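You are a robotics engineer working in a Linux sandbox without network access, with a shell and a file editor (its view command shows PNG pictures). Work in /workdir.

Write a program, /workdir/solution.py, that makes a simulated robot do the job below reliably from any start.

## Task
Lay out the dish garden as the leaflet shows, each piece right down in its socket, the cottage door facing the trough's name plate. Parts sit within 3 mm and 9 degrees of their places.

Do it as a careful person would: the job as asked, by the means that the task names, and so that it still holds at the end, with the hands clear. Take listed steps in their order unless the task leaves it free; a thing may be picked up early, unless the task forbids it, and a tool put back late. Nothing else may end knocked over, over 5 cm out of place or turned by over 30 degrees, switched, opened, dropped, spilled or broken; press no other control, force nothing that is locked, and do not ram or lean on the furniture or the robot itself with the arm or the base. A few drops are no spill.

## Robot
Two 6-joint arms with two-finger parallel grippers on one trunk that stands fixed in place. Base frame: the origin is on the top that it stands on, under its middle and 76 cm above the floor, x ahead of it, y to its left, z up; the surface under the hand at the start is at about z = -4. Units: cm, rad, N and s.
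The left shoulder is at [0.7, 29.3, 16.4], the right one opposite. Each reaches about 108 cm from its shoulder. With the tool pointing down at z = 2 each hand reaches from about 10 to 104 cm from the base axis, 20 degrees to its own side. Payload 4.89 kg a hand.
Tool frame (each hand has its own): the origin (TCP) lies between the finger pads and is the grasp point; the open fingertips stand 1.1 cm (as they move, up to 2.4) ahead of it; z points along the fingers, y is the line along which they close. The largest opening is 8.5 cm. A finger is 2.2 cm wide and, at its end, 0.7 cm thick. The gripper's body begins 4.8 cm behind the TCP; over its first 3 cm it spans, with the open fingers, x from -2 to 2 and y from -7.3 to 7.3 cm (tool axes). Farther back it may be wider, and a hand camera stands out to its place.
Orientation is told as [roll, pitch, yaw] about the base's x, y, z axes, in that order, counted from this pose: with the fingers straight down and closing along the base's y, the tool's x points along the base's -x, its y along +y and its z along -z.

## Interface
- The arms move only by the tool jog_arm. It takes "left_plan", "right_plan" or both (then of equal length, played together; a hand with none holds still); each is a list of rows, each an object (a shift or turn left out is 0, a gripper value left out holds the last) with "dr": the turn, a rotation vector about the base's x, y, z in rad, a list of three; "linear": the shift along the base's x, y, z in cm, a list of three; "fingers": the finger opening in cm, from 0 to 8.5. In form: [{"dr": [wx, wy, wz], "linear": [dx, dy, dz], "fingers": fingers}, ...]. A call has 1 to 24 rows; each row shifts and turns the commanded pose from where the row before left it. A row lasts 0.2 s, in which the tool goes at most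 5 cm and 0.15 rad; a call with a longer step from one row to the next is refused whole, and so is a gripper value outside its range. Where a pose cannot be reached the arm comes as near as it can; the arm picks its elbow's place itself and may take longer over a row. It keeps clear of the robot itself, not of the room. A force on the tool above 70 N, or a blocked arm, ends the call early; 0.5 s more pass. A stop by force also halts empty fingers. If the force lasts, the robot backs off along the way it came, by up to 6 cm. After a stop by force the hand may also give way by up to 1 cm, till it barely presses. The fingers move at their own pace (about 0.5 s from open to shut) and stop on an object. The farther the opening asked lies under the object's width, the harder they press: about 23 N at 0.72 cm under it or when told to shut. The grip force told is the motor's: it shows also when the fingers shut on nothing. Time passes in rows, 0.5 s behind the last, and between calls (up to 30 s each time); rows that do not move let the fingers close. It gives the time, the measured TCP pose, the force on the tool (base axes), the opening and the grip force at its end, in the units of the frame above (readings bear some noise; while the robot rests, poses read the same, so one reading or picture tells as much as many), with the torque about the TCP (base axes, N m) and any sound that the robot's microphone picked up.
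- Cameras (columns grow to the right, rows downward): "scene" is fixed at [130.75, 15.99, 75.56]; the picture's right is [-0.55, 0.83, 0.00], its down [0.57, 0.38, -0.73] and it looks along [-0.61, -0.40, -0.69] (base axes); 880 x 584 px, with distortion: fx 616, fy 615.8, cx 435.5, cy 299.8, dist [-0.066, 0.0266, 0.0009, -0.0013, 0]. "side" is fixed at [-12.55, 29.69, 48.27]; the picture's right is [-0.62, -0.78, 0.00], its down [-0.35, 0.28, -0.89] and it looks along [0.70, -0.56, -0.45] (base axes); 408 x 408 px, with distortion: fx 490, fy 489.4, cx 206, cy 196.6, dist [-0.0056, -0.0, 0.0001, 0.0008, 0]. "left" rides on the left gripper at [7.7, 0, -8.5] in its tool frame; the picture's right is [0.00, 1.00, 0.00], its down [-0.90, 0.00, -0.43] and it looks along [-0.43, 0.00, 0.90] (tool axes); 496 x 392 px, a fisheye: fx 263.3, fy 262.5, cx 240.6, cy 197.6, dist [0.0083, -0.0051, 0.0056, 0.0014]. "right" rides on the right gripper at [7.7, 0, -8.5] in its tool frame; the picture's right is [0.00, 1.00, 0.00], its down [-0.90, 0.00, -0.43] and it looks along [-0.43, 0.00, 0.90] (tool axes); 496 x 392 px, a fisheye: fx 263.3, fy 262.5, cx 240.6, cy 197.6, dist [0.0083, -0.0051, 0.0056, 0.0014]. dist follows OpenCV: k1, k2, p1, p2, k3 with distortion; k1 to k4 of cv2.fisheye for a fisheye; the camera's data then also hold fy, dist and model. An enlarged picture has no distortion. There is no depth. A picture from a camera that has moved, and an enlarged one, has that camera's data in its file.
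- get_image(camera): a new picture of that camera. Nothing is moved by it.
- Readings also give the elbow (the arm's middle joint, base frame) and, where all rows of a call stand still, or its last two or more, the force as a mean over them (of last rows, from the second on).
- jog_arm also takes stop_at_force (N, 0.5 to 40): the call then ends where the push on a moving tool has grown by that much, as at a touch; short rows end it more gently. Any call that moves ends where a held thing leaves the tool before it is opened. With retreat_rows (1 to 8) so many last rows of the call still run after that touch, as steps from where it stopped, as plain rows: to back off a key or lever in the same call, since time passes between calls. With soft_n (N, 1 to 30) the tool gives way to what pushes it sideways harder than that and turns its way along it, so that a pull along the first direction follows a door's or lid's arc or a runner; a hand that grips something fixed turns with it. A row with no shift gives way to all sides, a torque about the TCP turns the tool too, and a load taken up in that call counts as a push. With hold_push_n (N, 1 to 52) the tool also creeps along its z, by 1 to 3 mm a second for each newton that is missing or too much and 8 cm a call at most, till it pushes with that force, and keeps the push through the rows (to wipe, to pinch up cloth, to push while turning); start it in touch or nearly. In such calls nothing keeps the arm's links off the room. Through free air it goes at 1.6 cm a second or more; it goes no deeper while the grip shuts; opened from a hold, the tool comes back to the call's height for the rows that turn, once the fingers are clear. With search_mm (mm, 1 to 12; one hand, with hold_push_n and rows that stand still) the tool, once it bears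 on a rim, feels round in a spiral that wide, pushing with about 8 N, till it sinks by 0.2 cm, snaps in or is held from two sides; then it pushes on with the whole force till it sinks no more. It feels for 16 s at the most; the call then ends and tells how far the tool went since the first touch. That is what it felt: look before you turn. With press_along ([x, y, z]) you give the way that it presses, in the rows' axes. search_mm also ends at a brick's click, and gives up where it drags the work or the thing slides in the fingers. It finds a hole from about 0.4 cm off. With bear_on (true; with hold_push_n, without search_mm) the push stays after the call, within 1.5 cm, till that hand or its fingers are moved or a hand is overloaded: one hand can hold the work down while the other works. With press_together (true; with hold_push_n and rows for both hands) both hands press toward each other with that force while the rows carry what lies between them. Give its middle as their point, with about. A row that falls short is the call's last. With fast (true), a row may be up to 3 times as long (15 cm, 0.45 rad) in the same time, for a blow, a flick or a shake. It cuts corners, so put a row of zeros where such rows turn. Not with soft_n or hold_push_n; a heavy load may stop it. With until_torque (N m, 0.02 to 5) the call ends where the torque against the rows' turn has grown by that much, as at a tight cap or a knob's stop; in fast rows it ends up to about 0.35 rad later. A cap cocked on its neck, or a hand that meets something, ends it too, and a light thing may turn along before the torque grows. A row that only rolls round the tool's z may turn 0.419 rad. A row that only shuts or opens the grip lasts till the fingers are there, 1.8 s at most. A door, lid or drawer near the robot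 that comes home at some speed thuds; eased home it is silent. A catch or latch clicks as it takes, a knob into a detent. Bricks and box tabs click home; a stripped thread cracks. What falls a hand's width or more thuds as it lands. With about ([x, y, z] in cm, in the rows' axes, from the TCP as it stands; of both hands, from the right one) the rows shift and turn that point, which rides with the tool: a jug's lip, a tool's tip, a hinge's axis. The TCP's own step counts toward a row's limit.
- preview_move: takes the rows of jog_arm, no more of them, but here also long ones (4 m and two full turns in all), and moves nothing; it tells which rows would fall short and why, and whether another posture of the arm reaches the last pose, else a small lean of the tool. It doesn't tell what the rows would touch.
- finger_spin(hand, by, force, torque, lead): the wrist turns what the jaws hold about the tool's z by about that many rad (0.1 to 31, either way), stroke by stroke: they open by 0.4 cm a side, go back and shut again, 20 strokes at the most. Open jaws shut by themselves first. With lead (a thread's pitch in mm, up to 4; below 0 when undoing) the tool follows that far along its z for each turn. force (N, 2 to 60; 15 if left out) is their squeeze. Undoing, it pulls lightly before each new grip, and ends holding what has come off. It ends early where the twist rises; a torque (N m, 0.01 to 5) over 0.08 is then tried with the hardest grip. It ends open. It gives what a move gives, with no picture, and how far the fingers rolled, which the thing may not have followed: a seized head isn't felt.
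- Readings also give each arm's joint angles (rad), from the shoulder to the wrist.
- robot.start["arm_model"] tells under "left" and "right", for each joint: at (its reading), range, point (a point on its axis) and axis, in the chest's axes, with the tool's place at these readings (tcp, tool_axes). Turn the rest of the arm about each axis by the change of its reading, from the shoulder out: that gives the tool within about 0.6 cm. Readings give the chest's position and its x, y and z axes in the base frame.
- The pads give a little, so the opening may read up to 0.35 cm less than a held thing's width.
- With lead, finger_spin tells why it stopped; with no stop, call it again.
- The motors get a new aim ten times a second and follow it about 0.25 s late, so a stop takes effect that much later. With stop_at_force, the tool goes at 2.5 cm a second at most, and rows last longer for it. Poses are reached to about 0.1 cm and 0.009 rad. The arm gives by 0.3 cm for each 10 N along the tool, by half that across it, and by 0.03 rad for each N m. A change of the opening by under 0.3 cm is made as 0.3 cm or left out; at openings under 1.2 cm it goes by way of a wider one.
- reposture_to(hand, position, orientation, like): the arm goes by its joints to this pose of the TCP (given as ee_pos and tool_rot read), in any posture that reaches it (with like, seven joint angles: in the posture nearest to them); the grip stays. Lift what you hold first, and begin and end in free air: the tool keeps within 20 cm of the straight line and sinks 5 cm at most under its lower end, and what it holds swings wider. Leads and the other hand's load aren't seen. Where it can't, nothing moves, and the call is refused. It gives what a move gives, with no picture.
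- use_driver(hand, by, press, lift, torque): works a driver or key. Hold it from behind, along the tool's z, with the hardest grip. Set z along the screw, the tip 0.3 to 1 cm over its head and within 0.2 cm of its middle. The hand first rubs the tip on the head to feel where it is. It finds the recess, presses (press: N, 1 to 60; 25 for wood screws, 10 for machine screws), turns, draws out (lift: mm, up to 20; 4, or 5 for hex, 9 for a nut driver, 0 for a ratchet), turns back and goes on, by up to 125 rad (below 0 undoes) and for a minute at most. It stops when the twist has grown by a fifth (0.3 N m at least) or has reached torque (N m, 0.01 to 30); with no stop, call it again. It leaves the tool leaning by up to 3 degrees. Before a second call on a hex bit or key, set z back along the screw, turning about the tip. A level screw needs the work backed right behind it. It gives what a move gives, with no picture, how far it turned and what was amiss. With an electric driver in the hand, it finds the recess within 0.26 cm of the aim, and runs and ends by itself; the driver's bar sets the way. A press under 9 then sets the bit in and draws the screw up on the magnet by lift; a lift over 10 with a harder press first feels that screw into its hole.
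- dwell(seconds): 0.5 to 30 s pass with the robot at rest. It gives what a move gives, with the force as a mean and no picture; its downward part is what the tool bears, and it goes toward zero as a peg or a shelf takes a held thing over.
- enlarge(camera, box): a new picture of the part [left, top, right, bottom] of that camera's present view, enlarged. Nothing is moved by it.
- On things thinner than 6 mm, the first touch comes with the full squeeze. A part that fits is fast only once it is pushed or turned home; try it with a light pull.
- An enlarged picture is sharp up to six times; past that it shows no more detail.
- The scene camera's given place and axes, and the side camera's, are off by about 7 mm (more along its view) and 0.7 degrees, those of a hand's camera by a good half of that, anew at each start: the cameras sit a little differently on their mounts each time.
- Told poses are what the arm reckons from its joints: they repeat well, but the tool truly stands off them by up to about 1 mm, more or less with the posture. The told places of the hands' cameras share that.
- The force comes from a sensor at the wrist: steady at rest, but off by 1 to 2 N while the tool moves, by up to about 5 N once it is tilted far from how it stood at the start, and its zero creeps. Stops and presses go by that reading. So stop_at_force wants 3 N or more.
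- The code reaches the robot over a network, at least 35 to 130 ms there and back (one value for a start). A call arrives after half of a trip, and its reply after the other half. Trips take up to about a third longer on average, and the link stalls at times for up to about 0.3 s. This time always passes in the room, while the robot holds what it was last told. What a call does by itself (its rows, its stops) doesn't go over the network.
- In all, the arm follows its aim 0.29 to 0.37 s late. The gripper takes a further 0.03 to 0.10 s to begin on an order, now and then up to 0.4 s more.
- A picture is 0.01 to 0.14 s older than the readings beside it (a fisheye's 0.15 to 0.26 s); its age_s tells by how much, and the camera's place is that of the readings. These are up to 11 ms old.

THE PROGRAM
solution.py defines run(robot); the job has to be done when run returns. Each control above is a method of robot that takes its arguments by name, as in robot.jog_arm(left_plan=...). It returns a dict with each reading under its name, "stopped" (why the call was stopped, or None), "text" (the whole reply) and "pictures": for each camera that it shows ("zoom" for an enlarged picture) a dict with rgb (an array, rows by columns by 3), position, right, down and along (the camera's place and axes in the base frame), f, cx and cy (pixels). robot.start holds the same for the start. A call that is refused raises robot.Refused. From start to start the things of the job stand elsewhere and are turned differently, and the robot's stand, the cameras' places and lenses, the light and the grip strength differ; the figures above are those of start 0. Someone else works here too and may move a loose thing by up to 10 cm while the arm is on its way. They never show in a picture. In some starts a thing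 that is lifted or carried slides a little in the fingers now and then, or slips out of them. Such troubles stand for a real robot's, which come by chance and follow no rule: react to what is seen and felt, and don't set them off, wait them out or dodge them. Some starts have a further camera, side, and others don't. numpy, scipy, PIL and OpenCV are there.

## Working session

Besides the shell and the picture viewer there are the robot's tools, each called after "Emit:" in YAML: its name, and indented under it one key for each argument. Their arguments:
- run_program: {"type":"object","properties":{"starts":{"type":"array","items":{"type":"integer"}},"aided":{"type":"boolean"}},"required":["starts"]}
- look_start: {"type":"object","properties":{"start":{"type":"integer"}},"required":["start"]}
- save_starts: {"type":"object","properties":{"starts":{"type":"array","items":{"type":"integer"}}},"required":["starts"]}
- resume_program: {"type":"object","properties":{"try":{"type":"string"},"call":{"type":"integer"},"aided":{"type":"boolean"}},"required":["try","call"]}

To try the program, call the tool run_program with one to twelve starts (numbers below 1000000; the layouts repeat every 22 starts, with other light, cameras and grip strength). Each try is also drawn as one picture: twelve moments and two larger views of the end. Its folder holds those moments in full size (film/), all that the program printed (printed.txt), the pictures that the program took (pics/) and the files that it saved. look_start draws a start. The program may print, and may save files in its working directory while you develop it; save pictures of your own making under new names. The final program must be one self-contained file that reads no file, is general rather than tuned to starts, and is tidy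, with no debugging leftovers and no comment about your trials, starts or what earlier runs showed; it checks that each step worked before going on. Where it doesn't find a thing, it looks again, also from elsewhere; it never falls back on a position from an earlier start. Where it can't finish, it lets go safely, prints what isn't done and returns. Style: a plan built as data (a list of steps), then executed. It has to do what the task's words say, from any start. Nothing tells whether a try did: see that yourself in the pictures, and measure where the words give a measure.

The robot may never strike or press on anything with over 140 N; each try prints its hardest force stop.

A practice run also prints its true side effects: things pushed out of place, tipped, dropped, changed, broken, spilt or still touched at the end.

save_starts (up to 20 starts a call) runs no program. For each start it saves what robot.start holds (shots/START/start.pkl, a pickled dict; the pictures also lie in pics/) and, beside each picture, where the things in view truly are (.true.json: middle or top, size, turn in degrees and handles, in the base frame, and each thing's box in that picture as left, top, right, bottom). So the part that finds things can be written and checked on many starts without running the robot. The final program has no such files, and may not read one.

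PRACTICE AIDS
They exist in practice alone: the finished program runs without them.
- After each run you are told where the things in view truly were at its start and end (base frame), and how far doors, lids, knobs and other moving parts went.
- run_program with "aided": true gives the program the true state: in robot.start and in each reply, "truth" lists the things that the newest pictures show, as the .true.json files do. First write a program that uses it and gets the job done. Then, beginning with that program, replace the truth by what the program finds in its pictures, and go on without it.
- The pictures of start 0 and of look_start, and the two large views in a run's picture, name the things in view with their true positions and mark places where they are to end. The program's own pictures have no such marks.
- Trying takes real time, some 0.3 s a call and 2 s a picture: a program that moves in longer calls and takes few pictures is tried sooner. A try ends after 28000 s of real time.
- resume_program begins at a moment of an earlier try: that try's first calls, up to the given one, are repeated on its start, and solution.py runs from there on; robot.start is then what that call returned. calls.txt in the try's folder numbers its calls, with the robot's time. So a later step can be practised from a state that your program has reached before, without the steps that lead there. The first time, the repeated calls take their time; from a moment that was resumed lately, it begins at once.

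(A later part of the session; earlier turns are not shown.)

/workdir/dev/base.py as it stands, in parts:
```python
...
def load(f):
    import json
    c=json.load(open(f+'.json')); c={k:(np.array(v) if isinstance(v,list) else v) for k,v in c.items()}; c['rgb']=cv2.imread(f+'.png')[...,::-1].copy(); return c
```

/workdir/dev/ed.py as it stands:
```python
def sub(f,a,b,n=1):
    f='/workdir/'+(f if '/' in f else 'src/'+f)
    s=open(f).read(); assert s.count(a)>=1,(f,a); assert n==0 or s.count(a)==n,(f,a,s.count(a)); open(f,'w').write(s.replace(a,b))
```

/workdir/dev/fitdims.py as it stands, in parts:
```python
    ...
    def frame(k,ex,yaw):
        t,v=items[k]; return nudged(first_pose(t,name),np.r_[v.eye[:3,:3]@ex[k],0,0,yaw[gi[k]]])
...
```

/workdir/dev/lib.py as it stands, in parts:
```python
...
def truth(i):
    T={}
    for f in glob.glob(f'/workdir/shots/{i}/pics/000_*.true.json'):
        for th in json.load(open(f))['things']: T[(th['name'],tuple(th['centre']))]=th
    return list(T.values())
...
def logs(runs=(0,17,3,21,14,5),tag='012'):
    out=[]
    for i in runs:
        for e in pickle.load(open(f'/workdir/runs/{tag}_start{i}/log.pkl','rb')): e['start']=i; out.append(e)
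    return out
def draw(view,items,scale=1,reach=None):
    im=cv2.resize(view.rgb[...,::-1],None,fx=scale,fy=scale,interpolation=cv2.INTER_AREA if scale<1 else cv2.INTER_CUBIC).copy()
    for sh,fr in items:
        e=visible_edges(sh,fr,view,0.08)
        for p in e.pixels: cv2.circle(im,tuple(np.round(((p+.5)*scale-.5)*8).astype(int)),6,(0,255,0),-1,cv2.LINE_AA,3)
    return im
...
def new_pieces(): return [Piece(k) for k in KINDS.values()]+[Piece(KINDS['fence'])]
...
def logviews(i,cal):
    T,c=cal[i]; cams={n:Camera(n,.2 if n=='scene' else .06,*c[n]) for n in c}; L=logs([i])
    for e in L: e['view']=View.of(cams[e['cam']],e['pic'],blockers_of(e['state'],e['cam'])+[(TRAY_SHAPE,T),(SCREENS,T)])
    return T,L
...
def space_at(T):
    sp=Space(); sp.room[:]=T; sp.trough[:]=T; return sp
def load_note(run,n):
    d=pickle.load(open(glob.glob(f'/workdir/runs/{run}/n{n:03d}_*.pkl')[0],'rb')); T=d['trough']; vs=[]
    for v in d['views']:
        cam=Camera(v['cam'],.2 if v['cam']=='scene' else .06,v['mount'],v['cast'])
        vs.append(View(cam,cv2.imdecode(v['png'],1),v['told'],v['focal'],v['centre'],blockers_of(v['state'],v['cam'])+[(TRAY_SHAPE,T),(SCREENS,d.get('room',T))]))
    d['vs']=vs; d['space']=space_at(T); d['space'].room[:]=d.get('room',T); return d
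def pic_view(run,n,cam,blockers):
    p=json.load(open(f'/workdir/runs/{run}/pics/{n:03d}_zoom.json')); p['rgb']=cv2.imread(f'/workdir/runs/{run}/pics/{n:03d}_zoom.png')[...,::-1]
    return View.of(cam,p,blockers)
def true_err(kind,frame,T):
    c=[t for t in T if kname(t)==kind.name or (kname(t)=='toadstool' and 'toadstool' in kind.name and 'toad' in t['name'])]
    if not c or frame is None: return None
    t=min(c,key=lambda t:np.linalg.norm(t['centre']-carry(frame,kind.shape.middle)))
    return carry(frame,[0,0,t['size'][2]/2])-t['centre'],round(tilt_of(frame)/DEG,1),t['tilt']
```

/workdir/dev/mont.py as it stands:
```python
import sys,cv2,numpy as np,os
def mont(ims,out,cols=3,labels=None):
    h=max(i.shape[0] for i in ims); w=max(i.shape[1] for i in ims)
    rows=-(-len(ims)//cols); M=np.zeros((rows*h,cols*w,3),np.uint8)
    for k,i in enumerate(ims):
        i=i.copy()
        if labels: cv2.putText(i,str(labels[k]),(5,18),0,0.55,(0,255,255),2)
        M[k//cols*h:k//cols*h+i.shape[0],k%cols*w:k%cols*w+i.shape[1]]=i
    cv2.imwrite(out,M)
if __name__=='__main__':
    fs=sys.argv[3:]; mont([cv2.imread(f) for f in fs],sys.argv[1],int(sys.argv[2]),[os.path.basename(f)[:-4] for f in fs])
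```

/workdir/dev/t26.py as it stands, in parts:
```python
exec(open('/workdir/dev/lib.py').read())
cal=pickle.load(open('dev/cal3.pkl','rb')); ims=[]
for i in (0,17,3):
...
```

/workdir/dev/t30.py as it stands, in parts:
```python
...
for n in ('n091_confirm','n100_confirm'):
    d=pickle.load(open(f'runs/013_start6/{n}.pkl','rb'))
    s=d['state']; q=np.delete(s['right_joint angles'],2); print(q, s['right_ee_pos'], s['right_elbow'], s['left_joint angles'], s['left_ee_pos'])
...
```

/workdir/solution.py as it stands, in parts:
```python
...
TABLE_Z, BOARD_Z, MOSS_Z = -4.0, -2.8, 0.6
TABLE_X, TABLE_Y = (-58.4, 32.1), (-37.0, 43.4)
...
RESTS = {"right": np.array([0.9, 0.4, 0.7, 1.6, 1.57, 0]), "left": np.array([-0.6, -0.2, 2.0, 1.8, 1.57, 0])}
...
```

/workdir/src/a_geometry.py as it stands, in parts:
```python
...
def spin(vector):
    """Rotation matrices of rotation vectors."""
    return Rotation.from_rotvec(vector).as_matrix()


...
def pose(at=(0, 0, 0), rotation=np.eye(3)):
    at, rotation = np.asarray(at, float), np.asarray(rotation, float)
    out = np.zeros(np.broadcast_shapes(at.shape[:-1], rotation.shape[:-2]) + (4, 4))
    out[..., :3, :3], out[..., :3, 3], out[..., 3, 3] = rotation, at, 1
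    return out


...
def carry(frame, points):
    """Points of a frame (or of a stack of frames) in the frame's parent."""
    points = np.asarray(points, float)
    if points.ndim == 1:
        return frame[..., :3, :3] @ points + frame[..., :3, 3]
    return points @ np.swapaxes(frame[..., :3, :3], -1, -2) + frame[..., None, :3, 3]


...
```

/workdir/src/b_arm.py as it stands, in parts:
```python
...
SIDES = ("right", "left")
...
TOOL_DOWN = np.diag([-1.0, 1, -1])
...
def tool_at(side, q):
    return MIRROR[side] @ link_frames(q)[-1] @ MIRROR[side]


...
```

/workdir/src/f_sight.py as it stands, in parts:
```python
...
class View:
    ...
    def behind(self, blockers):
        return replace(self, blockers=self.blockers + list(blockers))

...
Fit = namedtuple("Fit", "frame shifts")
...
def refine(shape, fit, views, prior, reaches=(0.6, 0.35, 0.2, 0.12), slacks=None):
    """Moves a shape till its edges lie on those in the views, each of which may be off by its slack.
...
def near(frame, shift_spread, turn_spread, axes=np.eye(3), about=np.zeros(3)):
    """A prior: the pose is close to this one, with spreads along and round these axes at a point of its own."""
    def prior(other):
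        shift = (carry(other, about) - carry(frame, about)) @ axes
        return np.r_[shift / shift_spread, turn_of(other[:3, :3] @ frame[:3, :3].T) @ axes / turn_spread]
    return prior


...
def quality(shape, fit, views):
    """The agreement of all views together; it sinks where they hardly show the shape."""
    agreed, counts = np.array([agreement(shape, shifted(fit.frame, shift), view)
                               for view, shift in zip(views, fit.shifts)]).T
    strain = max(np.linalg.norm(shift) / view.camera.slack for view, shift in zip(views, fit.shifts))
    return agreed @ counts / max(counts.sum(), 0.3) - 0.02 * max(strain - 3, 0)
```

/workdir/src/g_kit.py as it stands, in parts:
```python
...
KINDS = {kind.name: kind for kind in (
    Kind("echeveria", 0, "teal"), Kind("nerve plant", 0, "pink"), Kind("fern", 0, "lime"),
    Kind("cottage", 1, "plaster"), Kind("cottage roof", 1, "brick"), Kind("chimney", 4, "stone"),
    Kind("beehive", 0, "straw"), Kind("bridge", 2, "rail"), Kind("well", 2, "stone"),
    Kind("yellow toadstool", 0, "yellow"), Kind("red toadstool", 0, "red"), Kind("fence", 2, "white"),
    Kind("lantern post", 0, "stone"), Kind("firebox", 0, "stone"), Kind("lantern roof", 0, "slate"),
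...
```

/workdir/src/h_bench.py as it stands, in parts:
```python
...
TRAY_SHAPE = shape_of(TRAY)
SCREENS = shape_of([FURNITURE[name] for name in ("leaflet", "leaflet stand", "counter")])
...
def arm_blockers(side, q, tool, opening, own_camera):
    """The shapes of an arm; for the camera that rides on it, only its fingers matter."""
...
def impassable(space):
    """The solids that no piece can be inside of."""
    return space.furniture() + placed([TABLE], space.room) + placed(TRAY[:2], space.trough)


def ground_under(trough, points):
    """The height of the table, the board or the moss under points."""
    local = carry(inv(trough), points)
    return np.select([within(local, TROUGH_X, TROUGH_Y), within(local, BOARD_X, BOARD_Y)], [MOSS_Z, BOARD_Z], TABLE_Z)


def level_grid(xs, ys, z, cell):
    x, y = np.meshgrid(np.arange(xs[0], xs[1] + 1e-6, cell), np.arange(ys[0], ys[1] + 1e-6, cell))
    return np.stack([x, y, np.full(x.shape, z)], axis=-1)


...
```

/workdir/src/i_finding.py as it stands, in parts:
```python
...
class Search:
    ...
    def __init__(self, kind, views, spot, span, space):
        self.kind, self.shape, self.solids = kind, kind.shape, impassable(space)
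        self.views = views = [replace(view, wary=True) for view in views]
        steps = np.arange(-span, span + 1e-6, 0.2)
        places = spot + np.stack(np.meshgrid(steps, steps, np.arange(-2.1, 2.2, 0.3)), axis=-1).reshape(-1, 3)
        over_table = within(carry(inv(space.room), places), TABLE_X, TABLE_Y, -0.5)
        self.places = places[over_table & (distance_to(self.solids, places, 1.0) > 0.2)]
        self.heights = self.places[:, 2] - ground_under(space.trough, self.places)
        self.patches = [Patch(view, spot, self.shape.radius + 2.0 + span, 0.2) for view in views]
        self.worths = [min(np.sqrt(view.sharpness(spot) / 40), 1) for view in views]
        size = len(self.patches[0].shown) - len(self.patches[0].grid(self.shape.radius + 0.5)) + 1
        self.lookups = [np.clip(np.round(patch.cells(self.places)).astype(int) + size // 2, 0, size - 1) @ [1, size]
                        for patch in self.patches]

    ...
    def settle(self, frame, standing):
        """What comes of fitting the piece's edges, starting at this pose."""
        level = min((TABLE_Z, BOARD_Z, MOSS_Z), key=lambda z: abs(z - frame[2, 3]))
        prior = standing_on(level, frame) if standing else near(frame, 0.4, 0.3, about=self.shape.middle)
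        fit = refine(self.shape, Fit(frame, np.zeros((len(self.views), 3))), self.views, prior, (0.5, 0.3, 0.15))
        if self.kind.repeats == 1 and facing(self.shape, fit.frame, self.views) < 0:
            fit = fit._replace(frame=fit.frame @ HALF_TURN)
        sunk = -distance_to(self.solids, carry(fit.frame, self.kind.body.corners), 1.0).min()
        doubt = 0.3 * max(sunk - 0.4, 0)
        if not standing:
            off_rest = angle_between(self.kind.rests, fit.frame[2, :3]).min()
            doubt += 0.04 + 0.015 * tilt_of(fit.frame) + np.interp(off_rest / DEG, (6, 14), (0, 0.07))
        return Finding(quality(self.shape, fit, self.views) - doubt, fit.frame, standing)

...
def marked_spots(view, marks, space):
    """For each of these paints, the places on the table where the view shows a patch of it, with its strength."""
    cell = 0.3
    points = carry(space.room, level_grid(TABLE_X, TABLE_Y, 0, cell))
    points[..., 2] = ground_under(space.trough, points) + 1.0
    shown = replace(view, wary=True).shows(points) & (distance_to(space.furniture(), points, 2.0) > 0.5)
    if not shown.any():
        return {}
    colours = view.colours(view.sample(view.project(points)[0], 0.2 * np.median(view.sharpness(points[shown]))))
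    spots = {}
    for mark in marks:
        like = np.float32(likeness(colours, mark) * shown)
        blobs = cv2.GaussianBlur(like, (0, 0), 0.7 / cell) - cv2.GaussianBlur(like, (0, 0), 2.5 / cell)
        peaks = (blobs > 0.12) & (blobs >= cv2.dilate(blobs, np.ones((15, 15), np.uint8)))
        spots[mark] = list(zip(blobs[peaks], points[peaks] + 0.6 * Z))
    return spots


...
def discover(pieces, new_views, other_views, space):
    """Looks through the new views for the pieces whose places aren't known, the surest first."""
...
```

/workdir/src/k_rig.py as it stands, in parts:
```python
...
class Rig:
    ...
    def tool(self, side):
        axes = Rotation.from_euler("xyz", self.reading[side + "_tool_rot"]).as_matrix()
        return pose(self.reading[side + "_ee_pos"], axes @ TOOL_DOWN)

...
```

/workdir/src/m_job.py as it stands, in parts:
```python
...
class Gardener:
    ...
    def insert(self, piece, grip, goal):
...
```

```bash
cd /workdir && for f in t19 t20 t21; do echo "--- $f"; head -c 1500 dev/$f.py; done; python - <<'E'
exec(open('/workdir/dev/lib.py').read())
L=logs([17]); print(len(L),L[0].keys()); print([(e['cam'],e.get('tag')) for e in L][:60])
E
```

```text
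--- t19
exec(open('/workdir/dev/lib.py').read())
ims=[]
for i in range(22):
    s=start(i); v=undist(Camera('scene',.2),s['pictures']['scene']); T=pose(O+[*stand(i),0])
    F=T@pose([0,-15.6,-4],spin(2.085*X))
    u,w=np.meshgrid(np.linspace(10,-34,528),np.linspace(31,0,372))
    P=carry(F,np.stack([u,w,0*u],-1).reshape(-1,3)).reshape(*u.shape,3)
    px=v.project(P)[0].astype(np.float32)
    im=cv2.remap(v.rgb[...,::-1].copy(),px[...,0],px[...,1],cv2.INTER_CUBIC)
    cv2.putText(im,str(i),(5,20),0,.7,(0,255,0),2); ims.append(im)
cv2.imwrite('v/leaf_a.png',np.vstack([np.hstack(ims[k:k+3]) for k in (0,3,6)]))
c=[im[250:372,310:528] for im in ims[9:]]+[ims[0][250:372,310:528]]*2
cv2.imwrite('v/leaf_b.png',np.vstack([np.hstack(c[k:k+5]) for k in (0,5,10)]))
--- t20
exec(open('/workdir/dev/lib.py').read())
for i in range(22):
    T=truth(i); o=O+[*stand(i),0]
    print(i,len(T),'; '.join(f"{t['name']} {(t['centre']-o).round(1)} tilt {t['tilt']} z{t['foot_top_z']}" for t in T if t['tilt']>3))
print([ (t['name'],t['size']) for t in truth(1)])
P=np.array([t['centre']-O-[*stand(i),0] for i in range(22) for t in truth(i)])
print(P.min(0),P.max(0))
im=np.full((900,1000,3),255,np.uint8); f=lambda p:(int((p[0]+62)*10),int((46-p[1])*10))
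for xs,ys in((TABLE_X,TABLE_Y),(BOARD_X,BOARD_Y),(TROUGH_X,TROUGH_Y),((-33.4,9.6),(-37,-15.6))): cv2.rectangle(im,f((xs[0],ys[0])),f((xs[1],ys[1])),(0,0,0),1)
for x,y,a,b,_ in HOLDERS: cv2.rectangle(im,f((x-a,y-b)),f((x+a,y+b)),(200,0,0),1)
for i in range(22):
    for t in truth(i):
        p=t['centre']-O-[*stand(i),0]; cv2.circle(im,f(p),4,(0,0,255) if t['tilt']>3 else (0,150,0),-1)
cv2.imwrite('v/map.png',im)
--- t21
exec(open('/workdir/dev/lib.py').read())
for k in KINDS.values():
    t=time.time(); H=k.holds
    print(k.name,[(len(h.tools),sorted(set(np.round(np.degrees(angle_between(h.tools[:,:3,2],-Z))).astype(int)))[::4]) for h in H],round(time.time()-t,2),len(k.bulk))
L=logs((21,0))
ims=[]
for e in L:
    t=e['tag']
    if isinstance(t,dict) and 'plug' in t['name'] and e['cam']!='scene': ims.append(cv2.resize(e['pic']['rgb'][...,::-1],(330,330)))
print(len(ims)); cv2.imwrite('v/a.png',np.vstack([np.hstack(ims[k:k+4]) for k in (0,4,8) if len(ims)>=k+4]))
59 dict_keys(['cam', 'box', 'tag', 'pic', 'state', 'start'])
[('scene', ('tile', -45)), ('scene', ('tile', -17)), ('scene', ('tile', 12)), ('scene', {'name': 'cottage', 'centre': [43.5, -31.8, -0.7], 'size': [4.6, 3.6, 4.2], 'yaw': -180.0, 'tilt': 0, 'foot_top_z': [-2.8, 1.4]}), ('scene', {'name': 'cottage roof', 'centre': [33.1, -37.1, -2.1], 'size': [5.4, 4.4, 3.3], 'yaw': -116.0, 'tilt': 9, 'foot_top_z': [-4.3, 0.0]}), ('scene', {'name': 'cottage chimney', 'centre': [18.9, -15.8, -2.3], 'size': [1.4, 1.4, 3.4], 'yaw': -123.0, 'tilt': 0, 'foot_top_z': [-4.0, -0.6]}), ('scene', {'name': 'plug fern', 'centre': [92.1, -4.8, 0.1], 'size': [3.7, 3.3, 5.9], 'yaw': 169.0, 'tilt': 0, 'foot_top_z': [-2.8, 3.1]}), ('scene', {'name': 'garden toadstool', 'centre': [37.2, -13.5, -0.7], 'size': [2.5, 2.5, 4.2], 'yaw': 128.0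, 'tilt': 0, 'foot_top_z': [-2.8, 1.5]}), ('scene', {'name': 'picket fence', 'centre': [35.5, -24.5, -0.8], 'size': [4.6, 0.6, 4.0], 'yaw': -180.0, 'tilt': 0, 'foot_top_z': [-2.8, 1.2]}), ('scene', {'name': 'wishing well', 'centre': [28.3, -41.7, -2.7], 'size': [3.0, 2.6, 5.3], 'yaw': 7.0, 'tilt': 90, 'foot_top_z': [-4.0, -1.4]}), ('scene', {'name': 'plug nerve plant', 'centre': [93.2, -27.2, -0.3], 'size': [3.3, 3.3, 4.9], 'yaw': -91.0, 'tilt': 0, 'foot_top_z': [-2.8, 2.1]}), ('scene', {'name': 'lantern post', 'centre': [36.1, -5.9, -0.6], 'size': [2.4, 2.4, 4.3], 'yaw': 125.0, 'tilt': 0, 'foot_top_z': [-2.8, 1.5]}), ('scene', {'name': 'picket fence', 'centre': [35.5, -17.4, -0.8], 'size': [4.6, 0.6, 4.0], 'yaw': -180.0, 'tilt': 0, 'foot_top_z': [-2.8, 1.2]}), ('scene', {'name': 'garden bridge', 'centre': [30.6, -20.4, -0.9], 'size': [6.2, 2.4, 3.8], 'yaw': -1.0, 'tilt': 0, 'foot_top_z': [-2.8, 1.0]}), ('scene', {'name': 'lantern firebox', 'centre': [72.2, -6.1, -1.6], 'size': [2.3, 2.3, 2.4], 'yaw': 147.0, 'tilt': 0, 'foot_top_z': [-2.8, -0.4]}), ('scene', {'name': 'garden toadstool', 'centre': [42.6, -4.8, -0.7], 'size': [2.5, 2.5, 4.2], 'yaw': 120.0, 'tilt': 0, 'foot_top_z': [-2.8, 1.5]}), ('scene', {'name': 'plug echeveria', 'centre': [54.1, -22.0, -0.2], 'size': [2.9, 2.6, 5.2], 'yaw': -121.0, 'tilt': 0, 'foot_top_z': [-2.8, 2.4]}), ('scene', {'name': 'lantern roof', 'centre': [22.6, -22.7, -2.1], 'size': [3.4, 3.4, 2.2], 'yaw': 158.0, 'tilt': 38, 'foot_top_z': [-4.3, 0.1]}), ('scene', {'name': 'straw beehive', 'centre': [100.6, -16.7, -0.8], 'size': [2.6, 2.6, 4.1], 'yaw': -63.0, 'tilt': 0, 'foot_top_z': [-2.8, 1.3]}), ('right', 'trough'), ('right', 'trough'), ('right', 'trough'), ('right', 'trough'), ('right', {'name': 'plug fern', 'centre': [92.1, -4.8, 0.1], 'size':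 [3.7, 3.3, 5.9], 'yaw': 169.0, 'tilt': 0, 'foot_top_z': [-2.8, 3.1]}), ('right', {'name': 'plug fern', 'centre': [92.1, -4.8, 0.1], 'size': [3.7, 3.3, 5.9], 'yaw': 169.0, 'tilt': 0, 'foot_top_z': [-2.8, 3.1]}), ('right', {'name': 'plug nerve plant', 'centre': [93.2, -27.2, -0.3], 'size': [3.3, 3.3, 4.9], 'yaw': -91.0, 'tilt': 0, 'foot_top_z': [-2.8, 2.1]}), ('right', {'name': 'plug nerve plant', 'centre': [93.2, -27.2, -0.3], 'size': [3.3, 3.3, 4.9], 'yaw': -91.0, 'tilt': 0, 'foot_top_z': [-2.8, 2.1]}), ('right', {'name': 'straw beehive', 'centre': [100.6, -16.7, -0.8], 'size': [2.6, 2.6, 4.1], 'yaw': -63.0, 'tilt': 0, 'foot_top_z': [-2.8, 1.3]}), ('right', {'name': 'straw beehive', 'centre': [100.6, -16.7, -0.8], 'size': [2.6, 2.6, 4.1], 'yaw': -63.0, 'tilt': 0, 'foot_top_z': [-2.8, 1.3]}), ('left', 'trough'), ('left', 'trough'), ('left', 'trough'), ('left', 'trough'), ('left', {'name': 'lantern firebox', 'centre': [72.2, -6.1, -1.6], 'size': [2.3, 2.3, 2.4], 'yaw': 147.0, 'tilt': 0, 'foot_top_z': [-2.8, -0.4]}), ('left', {'name': 'plug echeveria', 'centre': [54.1, -22.0, -0.2], 'size': [2.9, 2.6, 5.2], 'yaw': -121.0, 'tilt': 0, 'foot_top_z': [-2.8, 2.4]}), ('left', {'name': 'cottage', 'centre': [43.5, -31.8, -0.7], 'size': [4.6, 3.6, 4.2], 'yaw': -180.0, 'tilt': 0, 'foot_top_z': [-2.8, 1.4]}), ('left', {'name': 'garden toadstool', 'centre': [42.6, -4.8, -0.7], 'size': [2.5, 2.5, 4.2], 'yaw': 120.0, 'tilt': 0, 'foot_top_z': [-2.8, 1.5]}), ('left', {'name': 'garden toadstool', 'centre': [37.2, -13.5, -0.7], 'size': [2.5, 2.5, 4.2], 'yaw': 128.0, 'tilt': 0, 'foot_top_z': [-2.8, 1.5]}), ('left', {'name': 'lantern post', 'centre': [36.1, -5.9, -0.6], 'size': [2.4, 2.4, 4.3], 'yaw': 125.0, 'tilt': 0, 'foot_top_z': [-2.8, 1.5]}), ('left', {'name': 'picket fence', 'centre': [35.5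, -24.5, -0.8], 'size': [4.6, 0.6, 4.0], 'yaw': -180.0, 'tilt': 0, 'foot_top_z': [-2.8, 1.2]}), ('left', {'name': 'picket fence', 'centre': [35.5, -17.4, -0.8], 'size': [4.6, 0.6, 4.0], 'yaw': -180.0, 'tilt': 0, 'foot_top_z': [-2.8, 1.2]}), ('left', {'name': 'cottage roof', 'centre': [33.1, -37.1, -2.1], 'size': [5.4, 4.4, 3.3], 'yaw': -116.0, 'tilt': 9, 'foot_top_z': [-4.3, 0.0]}), ('left', {'name': 'garden bridge', 'centre': [30.6, -20.4, -0.9], 'size': [6.2, 2.4, 3.8], 'yaw': -1.0, 'tilt': 0, 'foot_top_z': [-2.8, 1.0]}), ('left', {'name': 'wishing well', 'centre': [28.3, -41.7, -2.7], 'size': [3.0, 2.6, 5.3], 'yaw': 7.0, 'tilt': 90, 'foot_top_z': [-4.0, -1.4]}), ('left', {'name': 'lantern roof', 'centre': [22.6, -22.7, -2.1], 'size': [3.4, 3.4, 2.2], 'yaw': 158.0, 'tilt': 38, 'foot_top_z': [-4.3, 0.1]}), ('left', {'name': 'cottage chimney', 'centre': [18.9, -15.8, -2.3], 'size': [1.4, 1.4, 3.4], 'yaw': -123.0, 'tilt': 0, 'foot_top_z': [-4.0, -0.6]}), ('left', {'name': 'cottage chimney', 'centre': [18.9, -15.8, -2.3], 'size': [1.4, 1.4, 3.4], 'yaw': -123.0, 'tilt': 0, 'foot_top_z': [-4.0, -0.6]}), ('left', {'name': 'lantern roof', 'centre': [22.6, -22.7, -2.1], 'size': [3.4, 3.4, 2.2], 'yaw': 158.0, 'tilt': 38, 'foot_top_z': [-4.3, 0.1]}), ('left', {'name': 'wishing well', 'centre': [28.3, -41.7, -2.7], 'size': [3.0, 2.6, 5.3], 'yaw': 7.0, 'tilt': 90, 'foot_top_z': [-4.0, -1.4]}), ('left', {'name': 'garden bridge', 'centre': [30.6, -20.4, -0.9], 'size': [6.2, 2.4, 3.8], 'yaw': -1.0, 'tilt': 0, 'foot_top_z': [-2.8, 1.0]}), ('left', {'name': 'cottage roof', 'centre': [33.1, -37.1, -2.1], 'size': [5.4, 4.4, 3.3], 'yaw': -116.0, 'tilt': 9, 'foot_top_z': [-4.3, 0.0]}), ('left', {'name': 'picket fence', 'centre': [35.5, -24.5, -0.8], 'size': [4.6, 0.6, 4.0], 'yaw': -180.0, 'tilt':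 0, 'foot_top_z': [-2.8, 1.2]}), ('left', {'name': 'picket fence', 'centre': [35.5, -17.4, -0.8], 'size': [4.6, 0.6, 4.0], 'yaw': -180.0, 'tilt': 0, 'foot_top_z': [-2.8, 1.2]}), ('left', {'name': 'lantern post', 'centre': [36.1, -5.9, -0.6], 'size': [2.4, 2.4, 4.3], 'yaw': 125.0, 'tilt': 0, 'foot_top_z': [-2.8, 1.5]}), ('left', {'name': 'garden toadstool', 'centre': [37.2, -13.5, -0.7], 'size': [2.5, 2.5, 4.2], 'yaw': 128.0, 'tilt': 0, 'foot_top_z': [-2.8, 1.5]}), ('left', {'name': 'garden toadstool', 'centre': [42.6, -4.8, -0.7], 'size': [2.5, 2.5, 4.2], 'yaw': 120.0, 'tilt': 0, 'foot_top_z': [-2.8, 1.5]}), ('left', {'name': 'cottage', 'centre': [43.5, -31.8, -0.7], 'size': [4.6, 3.6, 4.2], 'yaw': -180.0, 'tilt': 0, 'foot_top_z': [-2.8, 1.4]}), ('left', {'name': 'plug echeveria', 'centre': [54.1, -22.0, -0.2], 'size': [2.9, 2.6, 5.2], 'yaw': -121.0, 'tilt': 0, 'foot_top_z': [-2.8, 2.4]}), ('left', {'name': 'lantern firebox', 'centre': [72.2, -6.1, -1.6], 'size': [2.3, 2.3, 2.4], 'yaw': 147.0, 'tilt': 0, 'foot_top_z': [-2.8, -0.4]})]
```

```bash
cd /workdir && cat > dev/t33.py <<'E'
exec(open('/workdir/dev/lib.py').read())
cal=pickle.load(open('dev/cal3.pkl','rb'))
def report(P,T,tag,t0):
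    out=[]
    for p in P:
        e=true_err(p.kind,p.frame,T)
        if e is None: out.append(f'{p.kind.name}:NONE')
        elif np.linalg.norm(e[0])>1.6: out.append(f'{p.kind.name}:FALSE q{Q[id(p)]:.2f} {(p.middle-TT[:3,3]).round(0)}')
        elif np.linalg.norm(e[0])>.5 or abs(e[1]-e[2])>6: out.append(f'{p.kind.name}:rough q{Q[id(p)]:.2f} {e[1]}/{e[2]}{"S" if p.standing else ""}')
    print(tag,f'{time.time()-t0:.0f}s',out,flush=True)
Q={}
def note(*a,**k):
    if a[0]=='found': Q[id(a[1])]=a[2].quality
for i in (0,17,3,21,14,5):
    TT,L=logviews(i,cal); t0=time.time(); P=new_pieces()
    discover(P,[e['view'] for e in L[:3]],[],space_at(TT)); report(P,truth(i),i,t0)
for i,run in ((1,'013_start1'),(6,'013_start6')):
    f=sorted(glob.glob(f'runs/{run}/n*_confirm.pkl'))[0]; d=load_note(run,int(f.split('/')[-1][1:4])); TT=d['trough']
    cam=[v.camera for v in d['vs'] if v.camera.name=='scene'][0]
    bl=[(TRAY_SHAPE,TT),(SCREENS,TT)]+[b for s in SIDES for b in arm_blockers(s,RESTS[s],tool_at(s,RESTS[s])[0],8.5,False)]
    calls=[l.split() for l in open(f'runs/{run}/calls.txt')]; k=next(k for k in range(len(calls)) if all(c[3]=='enlarge' for c in calls[k:k+3]))
    vs=[pic_view(run,int(c[0]),cam,bl) for c in calls[k:k+3]]
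    t0=time.time(); P=new_pieces(); discover(P,vs,[],space_at(TT)); report(P,truth(i),i,t0)
E
python dev/t33.py
```

```text
0 19s ['nerve plant:NONE']
17 41s ['cottage:FALSE q0.60 [-33. -13.  -2.]', 'cottage roof:rough q0.71 0.0/9S', 'bridge:FALSE q0.73 [-46.  -2.  -2.]', 'well:rough q0.61 90.0/90', 'yellow toadstool:FALSE q0.80 [-36.  14.  -2.]', 'lantern roof:NONE']
3 23s ['fern:FALSE q0.58 [12.  5.  3.]', 'cottage roof:rough q0.79 0.1/11S', 'bridge:FALSE q0.78 [-49.  15.  -1.]']
21 25s ['nerve plant:NONE', 'bridge:rough q0.76 13.0/15', 'fence:FALSE q0.78 [-37.   3.   3.]']
14 18s ['nerve plant:NONE']
5 35s ['cottage:FALSE q0.68 [-33. -13.  -2.]', 'yellow toadstool:NONE', 'firebox:FALSE q0.57 [-35. -16.  -2.]', 'lantern roof:rough q0.71 146.5/33']Traceback (most recent call last):
  File "/workdir/dev/t33.py", line 22, in <module>
    vs=[pic_view(run,int(c[0]),cam,bl) for c in calls[k:k+3]]
        ~~~~~~~~^^^^^^^^^^^^^^^^^^^^^^
  File "<string>", line 62, in pic_view
FileNotFoundError: [Errno 2] No such file or directory: '/workdir/runs/013_start1/pics/025_zoom.json'
```

```bash
cd /workdir && ls runs/013_start1/pics | grep png | sed -n 5,22p | tr '\n' ' '; cat > dev/t34.py <<'E'
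exec(open('/workdir/dev/lib.py').read())
cal=pickle.load(open('dev/cal3.pkl','rb'))
ims=[]
for i in (17,5,3,21):
    TT,L=logviews(i,cal); P=new_pieces()
    discover(P,[e['view'] for e in L[:3]],[],space_at(TT))
    im=draw(L[0]['view'],[(p.kind.shape,p.frame) for p in P if p.frame is not None]); ims.append(cv2.resize(im,(800,int(800*im.shape[0]/im.shape[1])),interpolation=cv2.INTER_AREA))
h=max(i.shape[0] for i in ims); ims=[np.pad(i,((0,h-i.shape[0]),(0,0),(0,0))) for i in ims]
cv2.imwrite('v/a.jpg',np.vstack([np.hstack(ims[:2]),np.hstack(ims[2:])]))
E
python dev/t34.py
```

```text
001_zoom.png 003_zoom.png 006_zoom.png 008_zoom.png 011_zoom.png 013_zoom.png 021_zoom.png 024_zoom.png 026_zoom.png 030_zoom.png 033_zoom.png 034_zoom.png 035_zoom.png 038_zoom.png 040_zoom.png 043_zoom.png 047_zoom.png 050_zoom.png 
```

View /workdir/v/a.jpg

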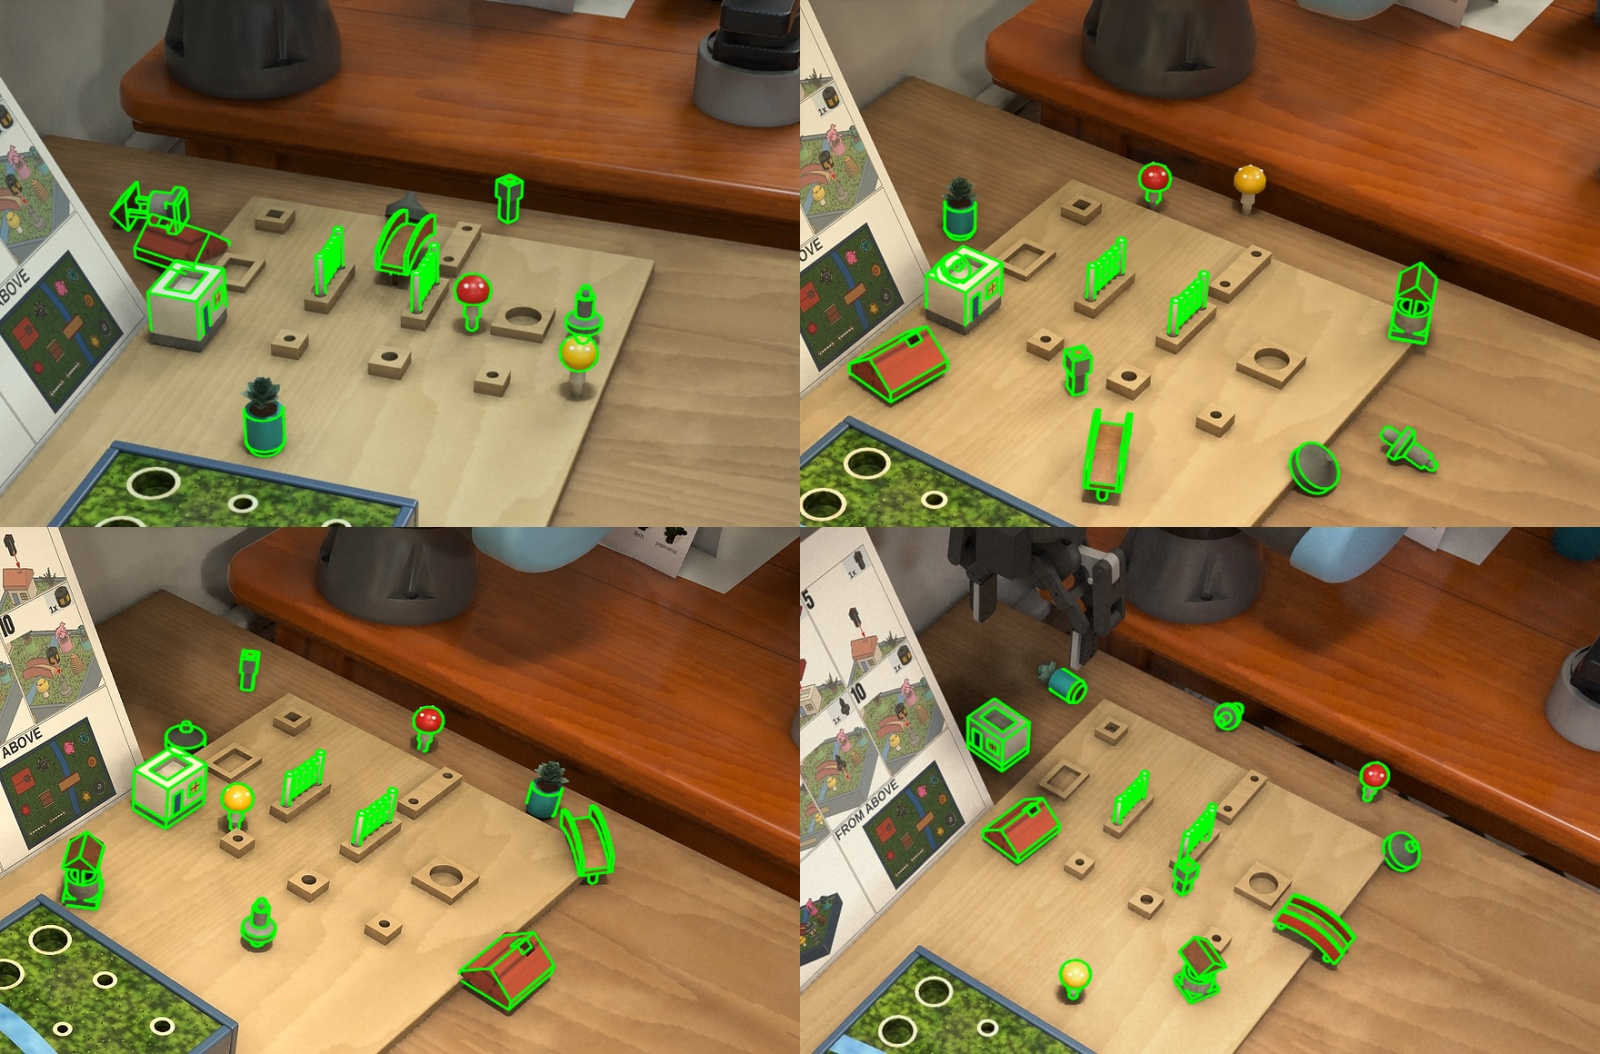

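```bash
cd /workdir && python - <<'E'
import sys; sys.path.insert(0,'dev')
from ed import sub
sub('i_finding.py','''    points = carry(space.room, level_grid(TABLE_X, TABLE_Y, 0, cell))
    points[..., 2] = ground_under(space.trough, points) + 1.0
''','''    points = carry(space.room, level_grid((TABLE_X[0] - 2, TABLE_X[1]), TABLE_Y, 0, cell))
    points[..., 2] = ground_under(space.trough, points) + 2.0
''')
sub('i_finding.py','points[peaks] + 0.6 * Z','points[peaks] - 0.4 * Z')
sub('i_finding.py','''        level = min((TABLE_Z, BOARD_Z, MOSS_Z), key=lambda z: abs(z - frame[2, 3]))
''','''        levels = ground_under(self.space.trough, frame[:3, 3] + 0.6 * np.array([X, Y, -X, -Y]))
        level = levels[np.abs(levels - frame[2, 3]).argmin()]
''')
sub('i_finding.py','self.kind, self.shape, self.solids = kind, kind.shape, impassable(space)','self.kind, self.shape, self.space, self.solids = kind, kind.shape, space, impassable(space)')
sub('dev/t33.py',"calls=[l.split() for l in open(f'runs/{run}/calls.txt')]; k=next(k for k in range(len(calls)) if all(c[3]=='enlarge' for c in calls[k:k+3]))\n    vs=[pic_view(run,int(c[0]),cam,bl) for c in calls[k:k+3]]",
"ns=sorted(int(f[-12:-9]) for f in glob.glob(f'runs/{run}/pics/*_zoom.png')); k=next(k for k in range(len(ns)) if ns[k+2]==ns[k]+2)\n    vs=[pic_view(run,n,cam,bl) for n in ns[k:k+3]]")
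E
python dev/t33.py
```

```text
0 9s ['nerve plant:NONE']
17 18s ['cottage roof:rough q0.81 3.8/9', 'yellow toadstool:FALSE q0.80 [-36.  13.  -2.]']
3 22s ['fern:FALSE q0.58 [10. -4.  3.]', 'cottage roof:rough q0.79 0.1/11S']
21 23s ['nerve plant:NONE', 'bridge:rough q0.77 12.1/15']
14 20s ['nerve plant:NONE', 'cottage:rough q0.82 89.9/90']
5 26s ['firebox:NONE', 'lantern roof:rough q0.71 146.4/33']
1 8s ['nerve plant:NONE', 'chimney:NONE']
6 8s []
```

```bash
cd /workdir && cat > dev/t35.py <<'E'
exec(open('/workdir/dev/lib.py').read())
rng=np.random.default_rng(1)
def held_fit(kind,frame,tool,views,side):
    shape=kind.shape; axes=tool[:3,:3]
    leafy=kind.shape.corners.shape!=kind.body.corners.shape
    slacks=[0.02 if v.camera.name==side else v.camera.slack for v in views]
    prior=near(frame,np.array([0.35,0.15 if leafy else 0.05,0.35]),np.array([0.1 if leafy else 0.03,0.2,0.1 if leafy else 0.04]),axes,shape.middle)
    mid=carry(frame,shape.middle); out=[]
    starts=[(0,0,0),(0,0,.25),(0,0,-.25),(.6,0,0),(-.6,0,0),(0,.6,0),(0,-.6,0)]
    for dx,dz,turn in starts:
        s=pose(mid+axes@[dx,0,dz],spin(turn*axes[:,1]))@pose(-mid)@frame
        fit=refine(shape,Fit(s,np.zeros((len(views),3))),views,prior,(0.5,0.3,0.2,0.12),slacks)
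        q=quality(shape,fit,views); out.append((q-0.006*np.sum(prior(fit.frame)**2),q,fit))
    return max(out,key=lambda e:e[0])[1:],out[0][1:]
for run in ('013_start1','013_start6'):
  lines={int(l.split()[0]):l for l in open(f'runs/{run}/out.txt') if l[:3].strip().isdigit()}
  for f in sorted(glob.glob(f'runs/{run}/n*_sight.pkl')):
    n=int(f.split('/')[-1][1:4]); d=load_note(run,n); name=lines[n].split('sight ')[1].split(' q ')[0]; kind=KINDS[name]
    side=d['vs'][0].camera.name; st=d['state']; tool=pose(st[side+'_ee_pos'],Rotation.from_euler('xyz',st[side+'_tool_rot']).as_matrix()@TOOL_DOWN)
    vs=[v.behind([(KINDS[k].shape,fr) for k,fr,seated in d['pieces'] if seated]) for v in d['vs']]
    T=d['truth']['things']; e0=true_err(kind,d['frame'],T); s=f"{n:3d} {name:16s} old {e0[0]} {e0[1]}/{e0[2]}"
    for k in range(2):
        fr=d['frame']
        if k: mid=carry(fr,kind.shape.middle); fr=pose(mid+tool[:3,:3]@(rng.choice([-1,1],3)*[.4,0,.5]),spin(rng.choice([-.2,.2])*tool[:3,1]))@pose(-mid)@fr
        t0=time.time(); (q,fit),_=held_fit(kind,fr,tool,vs,side); e=true_err(kind,fit.frame,T); s+=f" | q{q:.2f} {e[0]} {e[1]}"
    print(s,f'{time.time()-t0:.1f}s',flush=True)
E
python dev/t35.py
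```

```text
 23 echeveria        old [-0.17 -0.11 -0.03] 1.3/0 | q0.87 [-0.22 -0.21 -0.06] 0.6 | q0.87 [-0.13 -0.27 -0.19] 1.3 0.4s
 35 nerve plant      old [0.16 0.2  0.13] 5.2/14 | q0.93 [ 0.18 -0.07  0.08] 13.1 | q0.93 [ 0.04 -0.16 -0.03] 14.6 0.3s
 45 fern             old [0.01 0.09 0.02] 3.0/5 | q0.90 [0.07 0.13 0.07] 4.7 | q0.90 [-0.04  0.01 -0.07] 4.8 0.3s
 63 cottage          old [ 0.02  0.01 -0.02] 0.1/0 | q0.74 [ 0.04  0.03 -0.01] 0.1 | q0.74 [ 0.04  0.03 -0.01] 0.0 0.4s
 72 cottage roof     old [ 0.09  0.04 -0.02] 0.5/1 | q0.83 [ 0.08  0.04 -0.01] 0.7 | q0.83 [ 0.08  0.07 -0.01] 0.8 0.3s
107 chimney          old [-0.    0.07  0.02] 0.4/1 | q0.75 [0.01 0.07 0.02] 0.7 | q0.75 [ 0.01 -0.01 -0.03] 0.5 0.3s
120 beehive          old [-0.02 -0.01  0.01] 1.2/2 | q0.81 [-0.06 -0.08 -0.08] 1.4 | q0.81 [0.04 0.02 0.1 ] 2.1 0.3s
130 bridge           old [ 0.02 -0.07  0.04] 1.0/1 | q0.57 [ 0.01 -0.1   0.06] 1.3 | q0.53 [ 0.41 -0.07  0.42] 1.3 0.7s
139 well             old [-0.09 -0.15 -0.05] 0.6/1 | q0.73 [-0.09 -0.21 -0.09] 0.5 | q0.72 [-0.08 -0.12 -0.03] 1.7 0.4s
148 yellow toadstool old [-0.17 -0.15  0.01] 0.9/1 | q0.73 [-0.22 -0.22 -0.05] 0.9 | q0.73 [-0.29 -0.28 -0.13] 0.9 0.2s
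157 red toadstool    old [-0.01  0.13  0.08] 0.3/0 | q0.61 [0.01 0.19 0.12] 0.3 | q0.62 [0.   0.26 0.16] 0.8 0.3s
166 fence            old [-0.08 -0.17  0.05] 1.2/0 | q0.65 [-0.08 -0.16  0.05] 1.6 | q0.65 [-0.08 -0.15  0.06] 1.5 0.4s
176 fence            old [-0.02  0.11  0.09] 0.2/0 | q0.62 [0.01 0.1  0.03] 0.3 | q0.56 [0.08 0.12 0.44] 1.1 0.4s
185 lantern post     old [ 0.01 -0.05 -0.08] 0.3/1 | q0.56 [-0.01 -0.07 -0.07] 0.6 | q0.47 [ 0.35 -0.12  0.13] 7.4 0.4s
195 firebox          old [ 0.   -0.02  0.03] 0.6/0 | q0.73 [-0.02 -0.07  0.  ] 0.8 | q0.71 [0.1  0.05 0.08] 1.3 0.3s
207 lantern roof     old [ 0.02 -0.11 -0.06] 0.5/0 | q0.42 [ 0.03 -0.14 -0.09] 0.9 | q0.41 [ 0.02 -0.13 -0.06] 0.9 0.3s
 23 echeveria        old [-0.11 -0.24  0.03] 0.7/0 | q0.93 [-0.08 -0.33 -0.01] 0.6 | q0.92 [-0.02 -0.28  0.05] 0.9 0.3s
 46 fern             old [-0.01 -0.25 -0.01] 0.6/0 | q0.89 [-0.02 -0.34 -0.06] 0.8 | q0.88 [-0.11 -0.5  -0.18] 2.1 0.3s
 55 cottage          old [ 0.14 -0.24 -0.06] 0.8/0 | q0.85 [ 0.15 -0.24 -0.06] 0.7 | q0.85 [ 0.15 -0.25 -0.07] 0.7 0.5s
 64 cottage roof     old [ 0.02  0.08 -0.09] 0.7/1 | q0.69 [-0.02  0.14 -0.13] 0.9 | q0.69 [-0.01  0.1  -0.1 ] 0.9 0.3s
 75 chimney          old [-0.05 -0.    0.03] 0.3/1 | q0.69 [-0.06  0.06 -0.03] 0.4 | q0.70 [-0.06  0.17 -0.11] 0.5 0.2s
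 85 beehive          old [-0.04  0.04  0.05] 1.0/4 | q0.82 [-0.07  0.01  0.01] 2.2 | q0.81 [-0.17 -0.1  -0.18] 2.2 0.3s
 94 bridge           old [ 0.14 -0.15 -0.07] 1.0/1 | q0.85 [ 0.15 -0.21 -0.1 ] 1.2 | q0.84 [ 0.15 -0.26 -0.13] 1.0 0.6s
103 well             old [ 0.16 -0.06  0.07] 2.3/3 | q0.80 [ 0.17 -0.13  0.03] 2.3 | q0.81 [ 0.17 -0.17  0.01] 1.9 0.4s
113 yellow toadstool old [ 0.01 -0.06 -0.07] 0.9/0 | q0.83 [ 0.03 -0.08 -0.08] 0.6 | q0.82 [-0.14 -0.25 -0.26] 2.5 0.2s
122 red toadstool    old [ 0.2   0.02 -0.01] 0.9/0 | q0.65 [0.18 0.05 0.01] 0.9 | q0.64 [ 0.29 -0.06 -0.08] 3.5 0.3s
132 fence            old [-0.02  0.03 -0.01] 0.3/1 | q0.51 [-0.03  0.02 -0.02] 0.6 | q0.51 [-0.03  0.03 -0.03] 0.3 0.4s
181 fence            old [-0.01  0.12  1.16] 0.5/2 | q0.58 [-0.1   0.15  0.42] 1.6 | q0.55 [0.21 0.19 1.43] 6.6 0.4s
193 lantern post     old [-0.09  0.01 -0.05] 0.8/1 | q0.87 [-0.13  0.03 -0.07] 0.9 | q0.87 [-0.28 -0.11 -0.34] 2.9 0.3s
```

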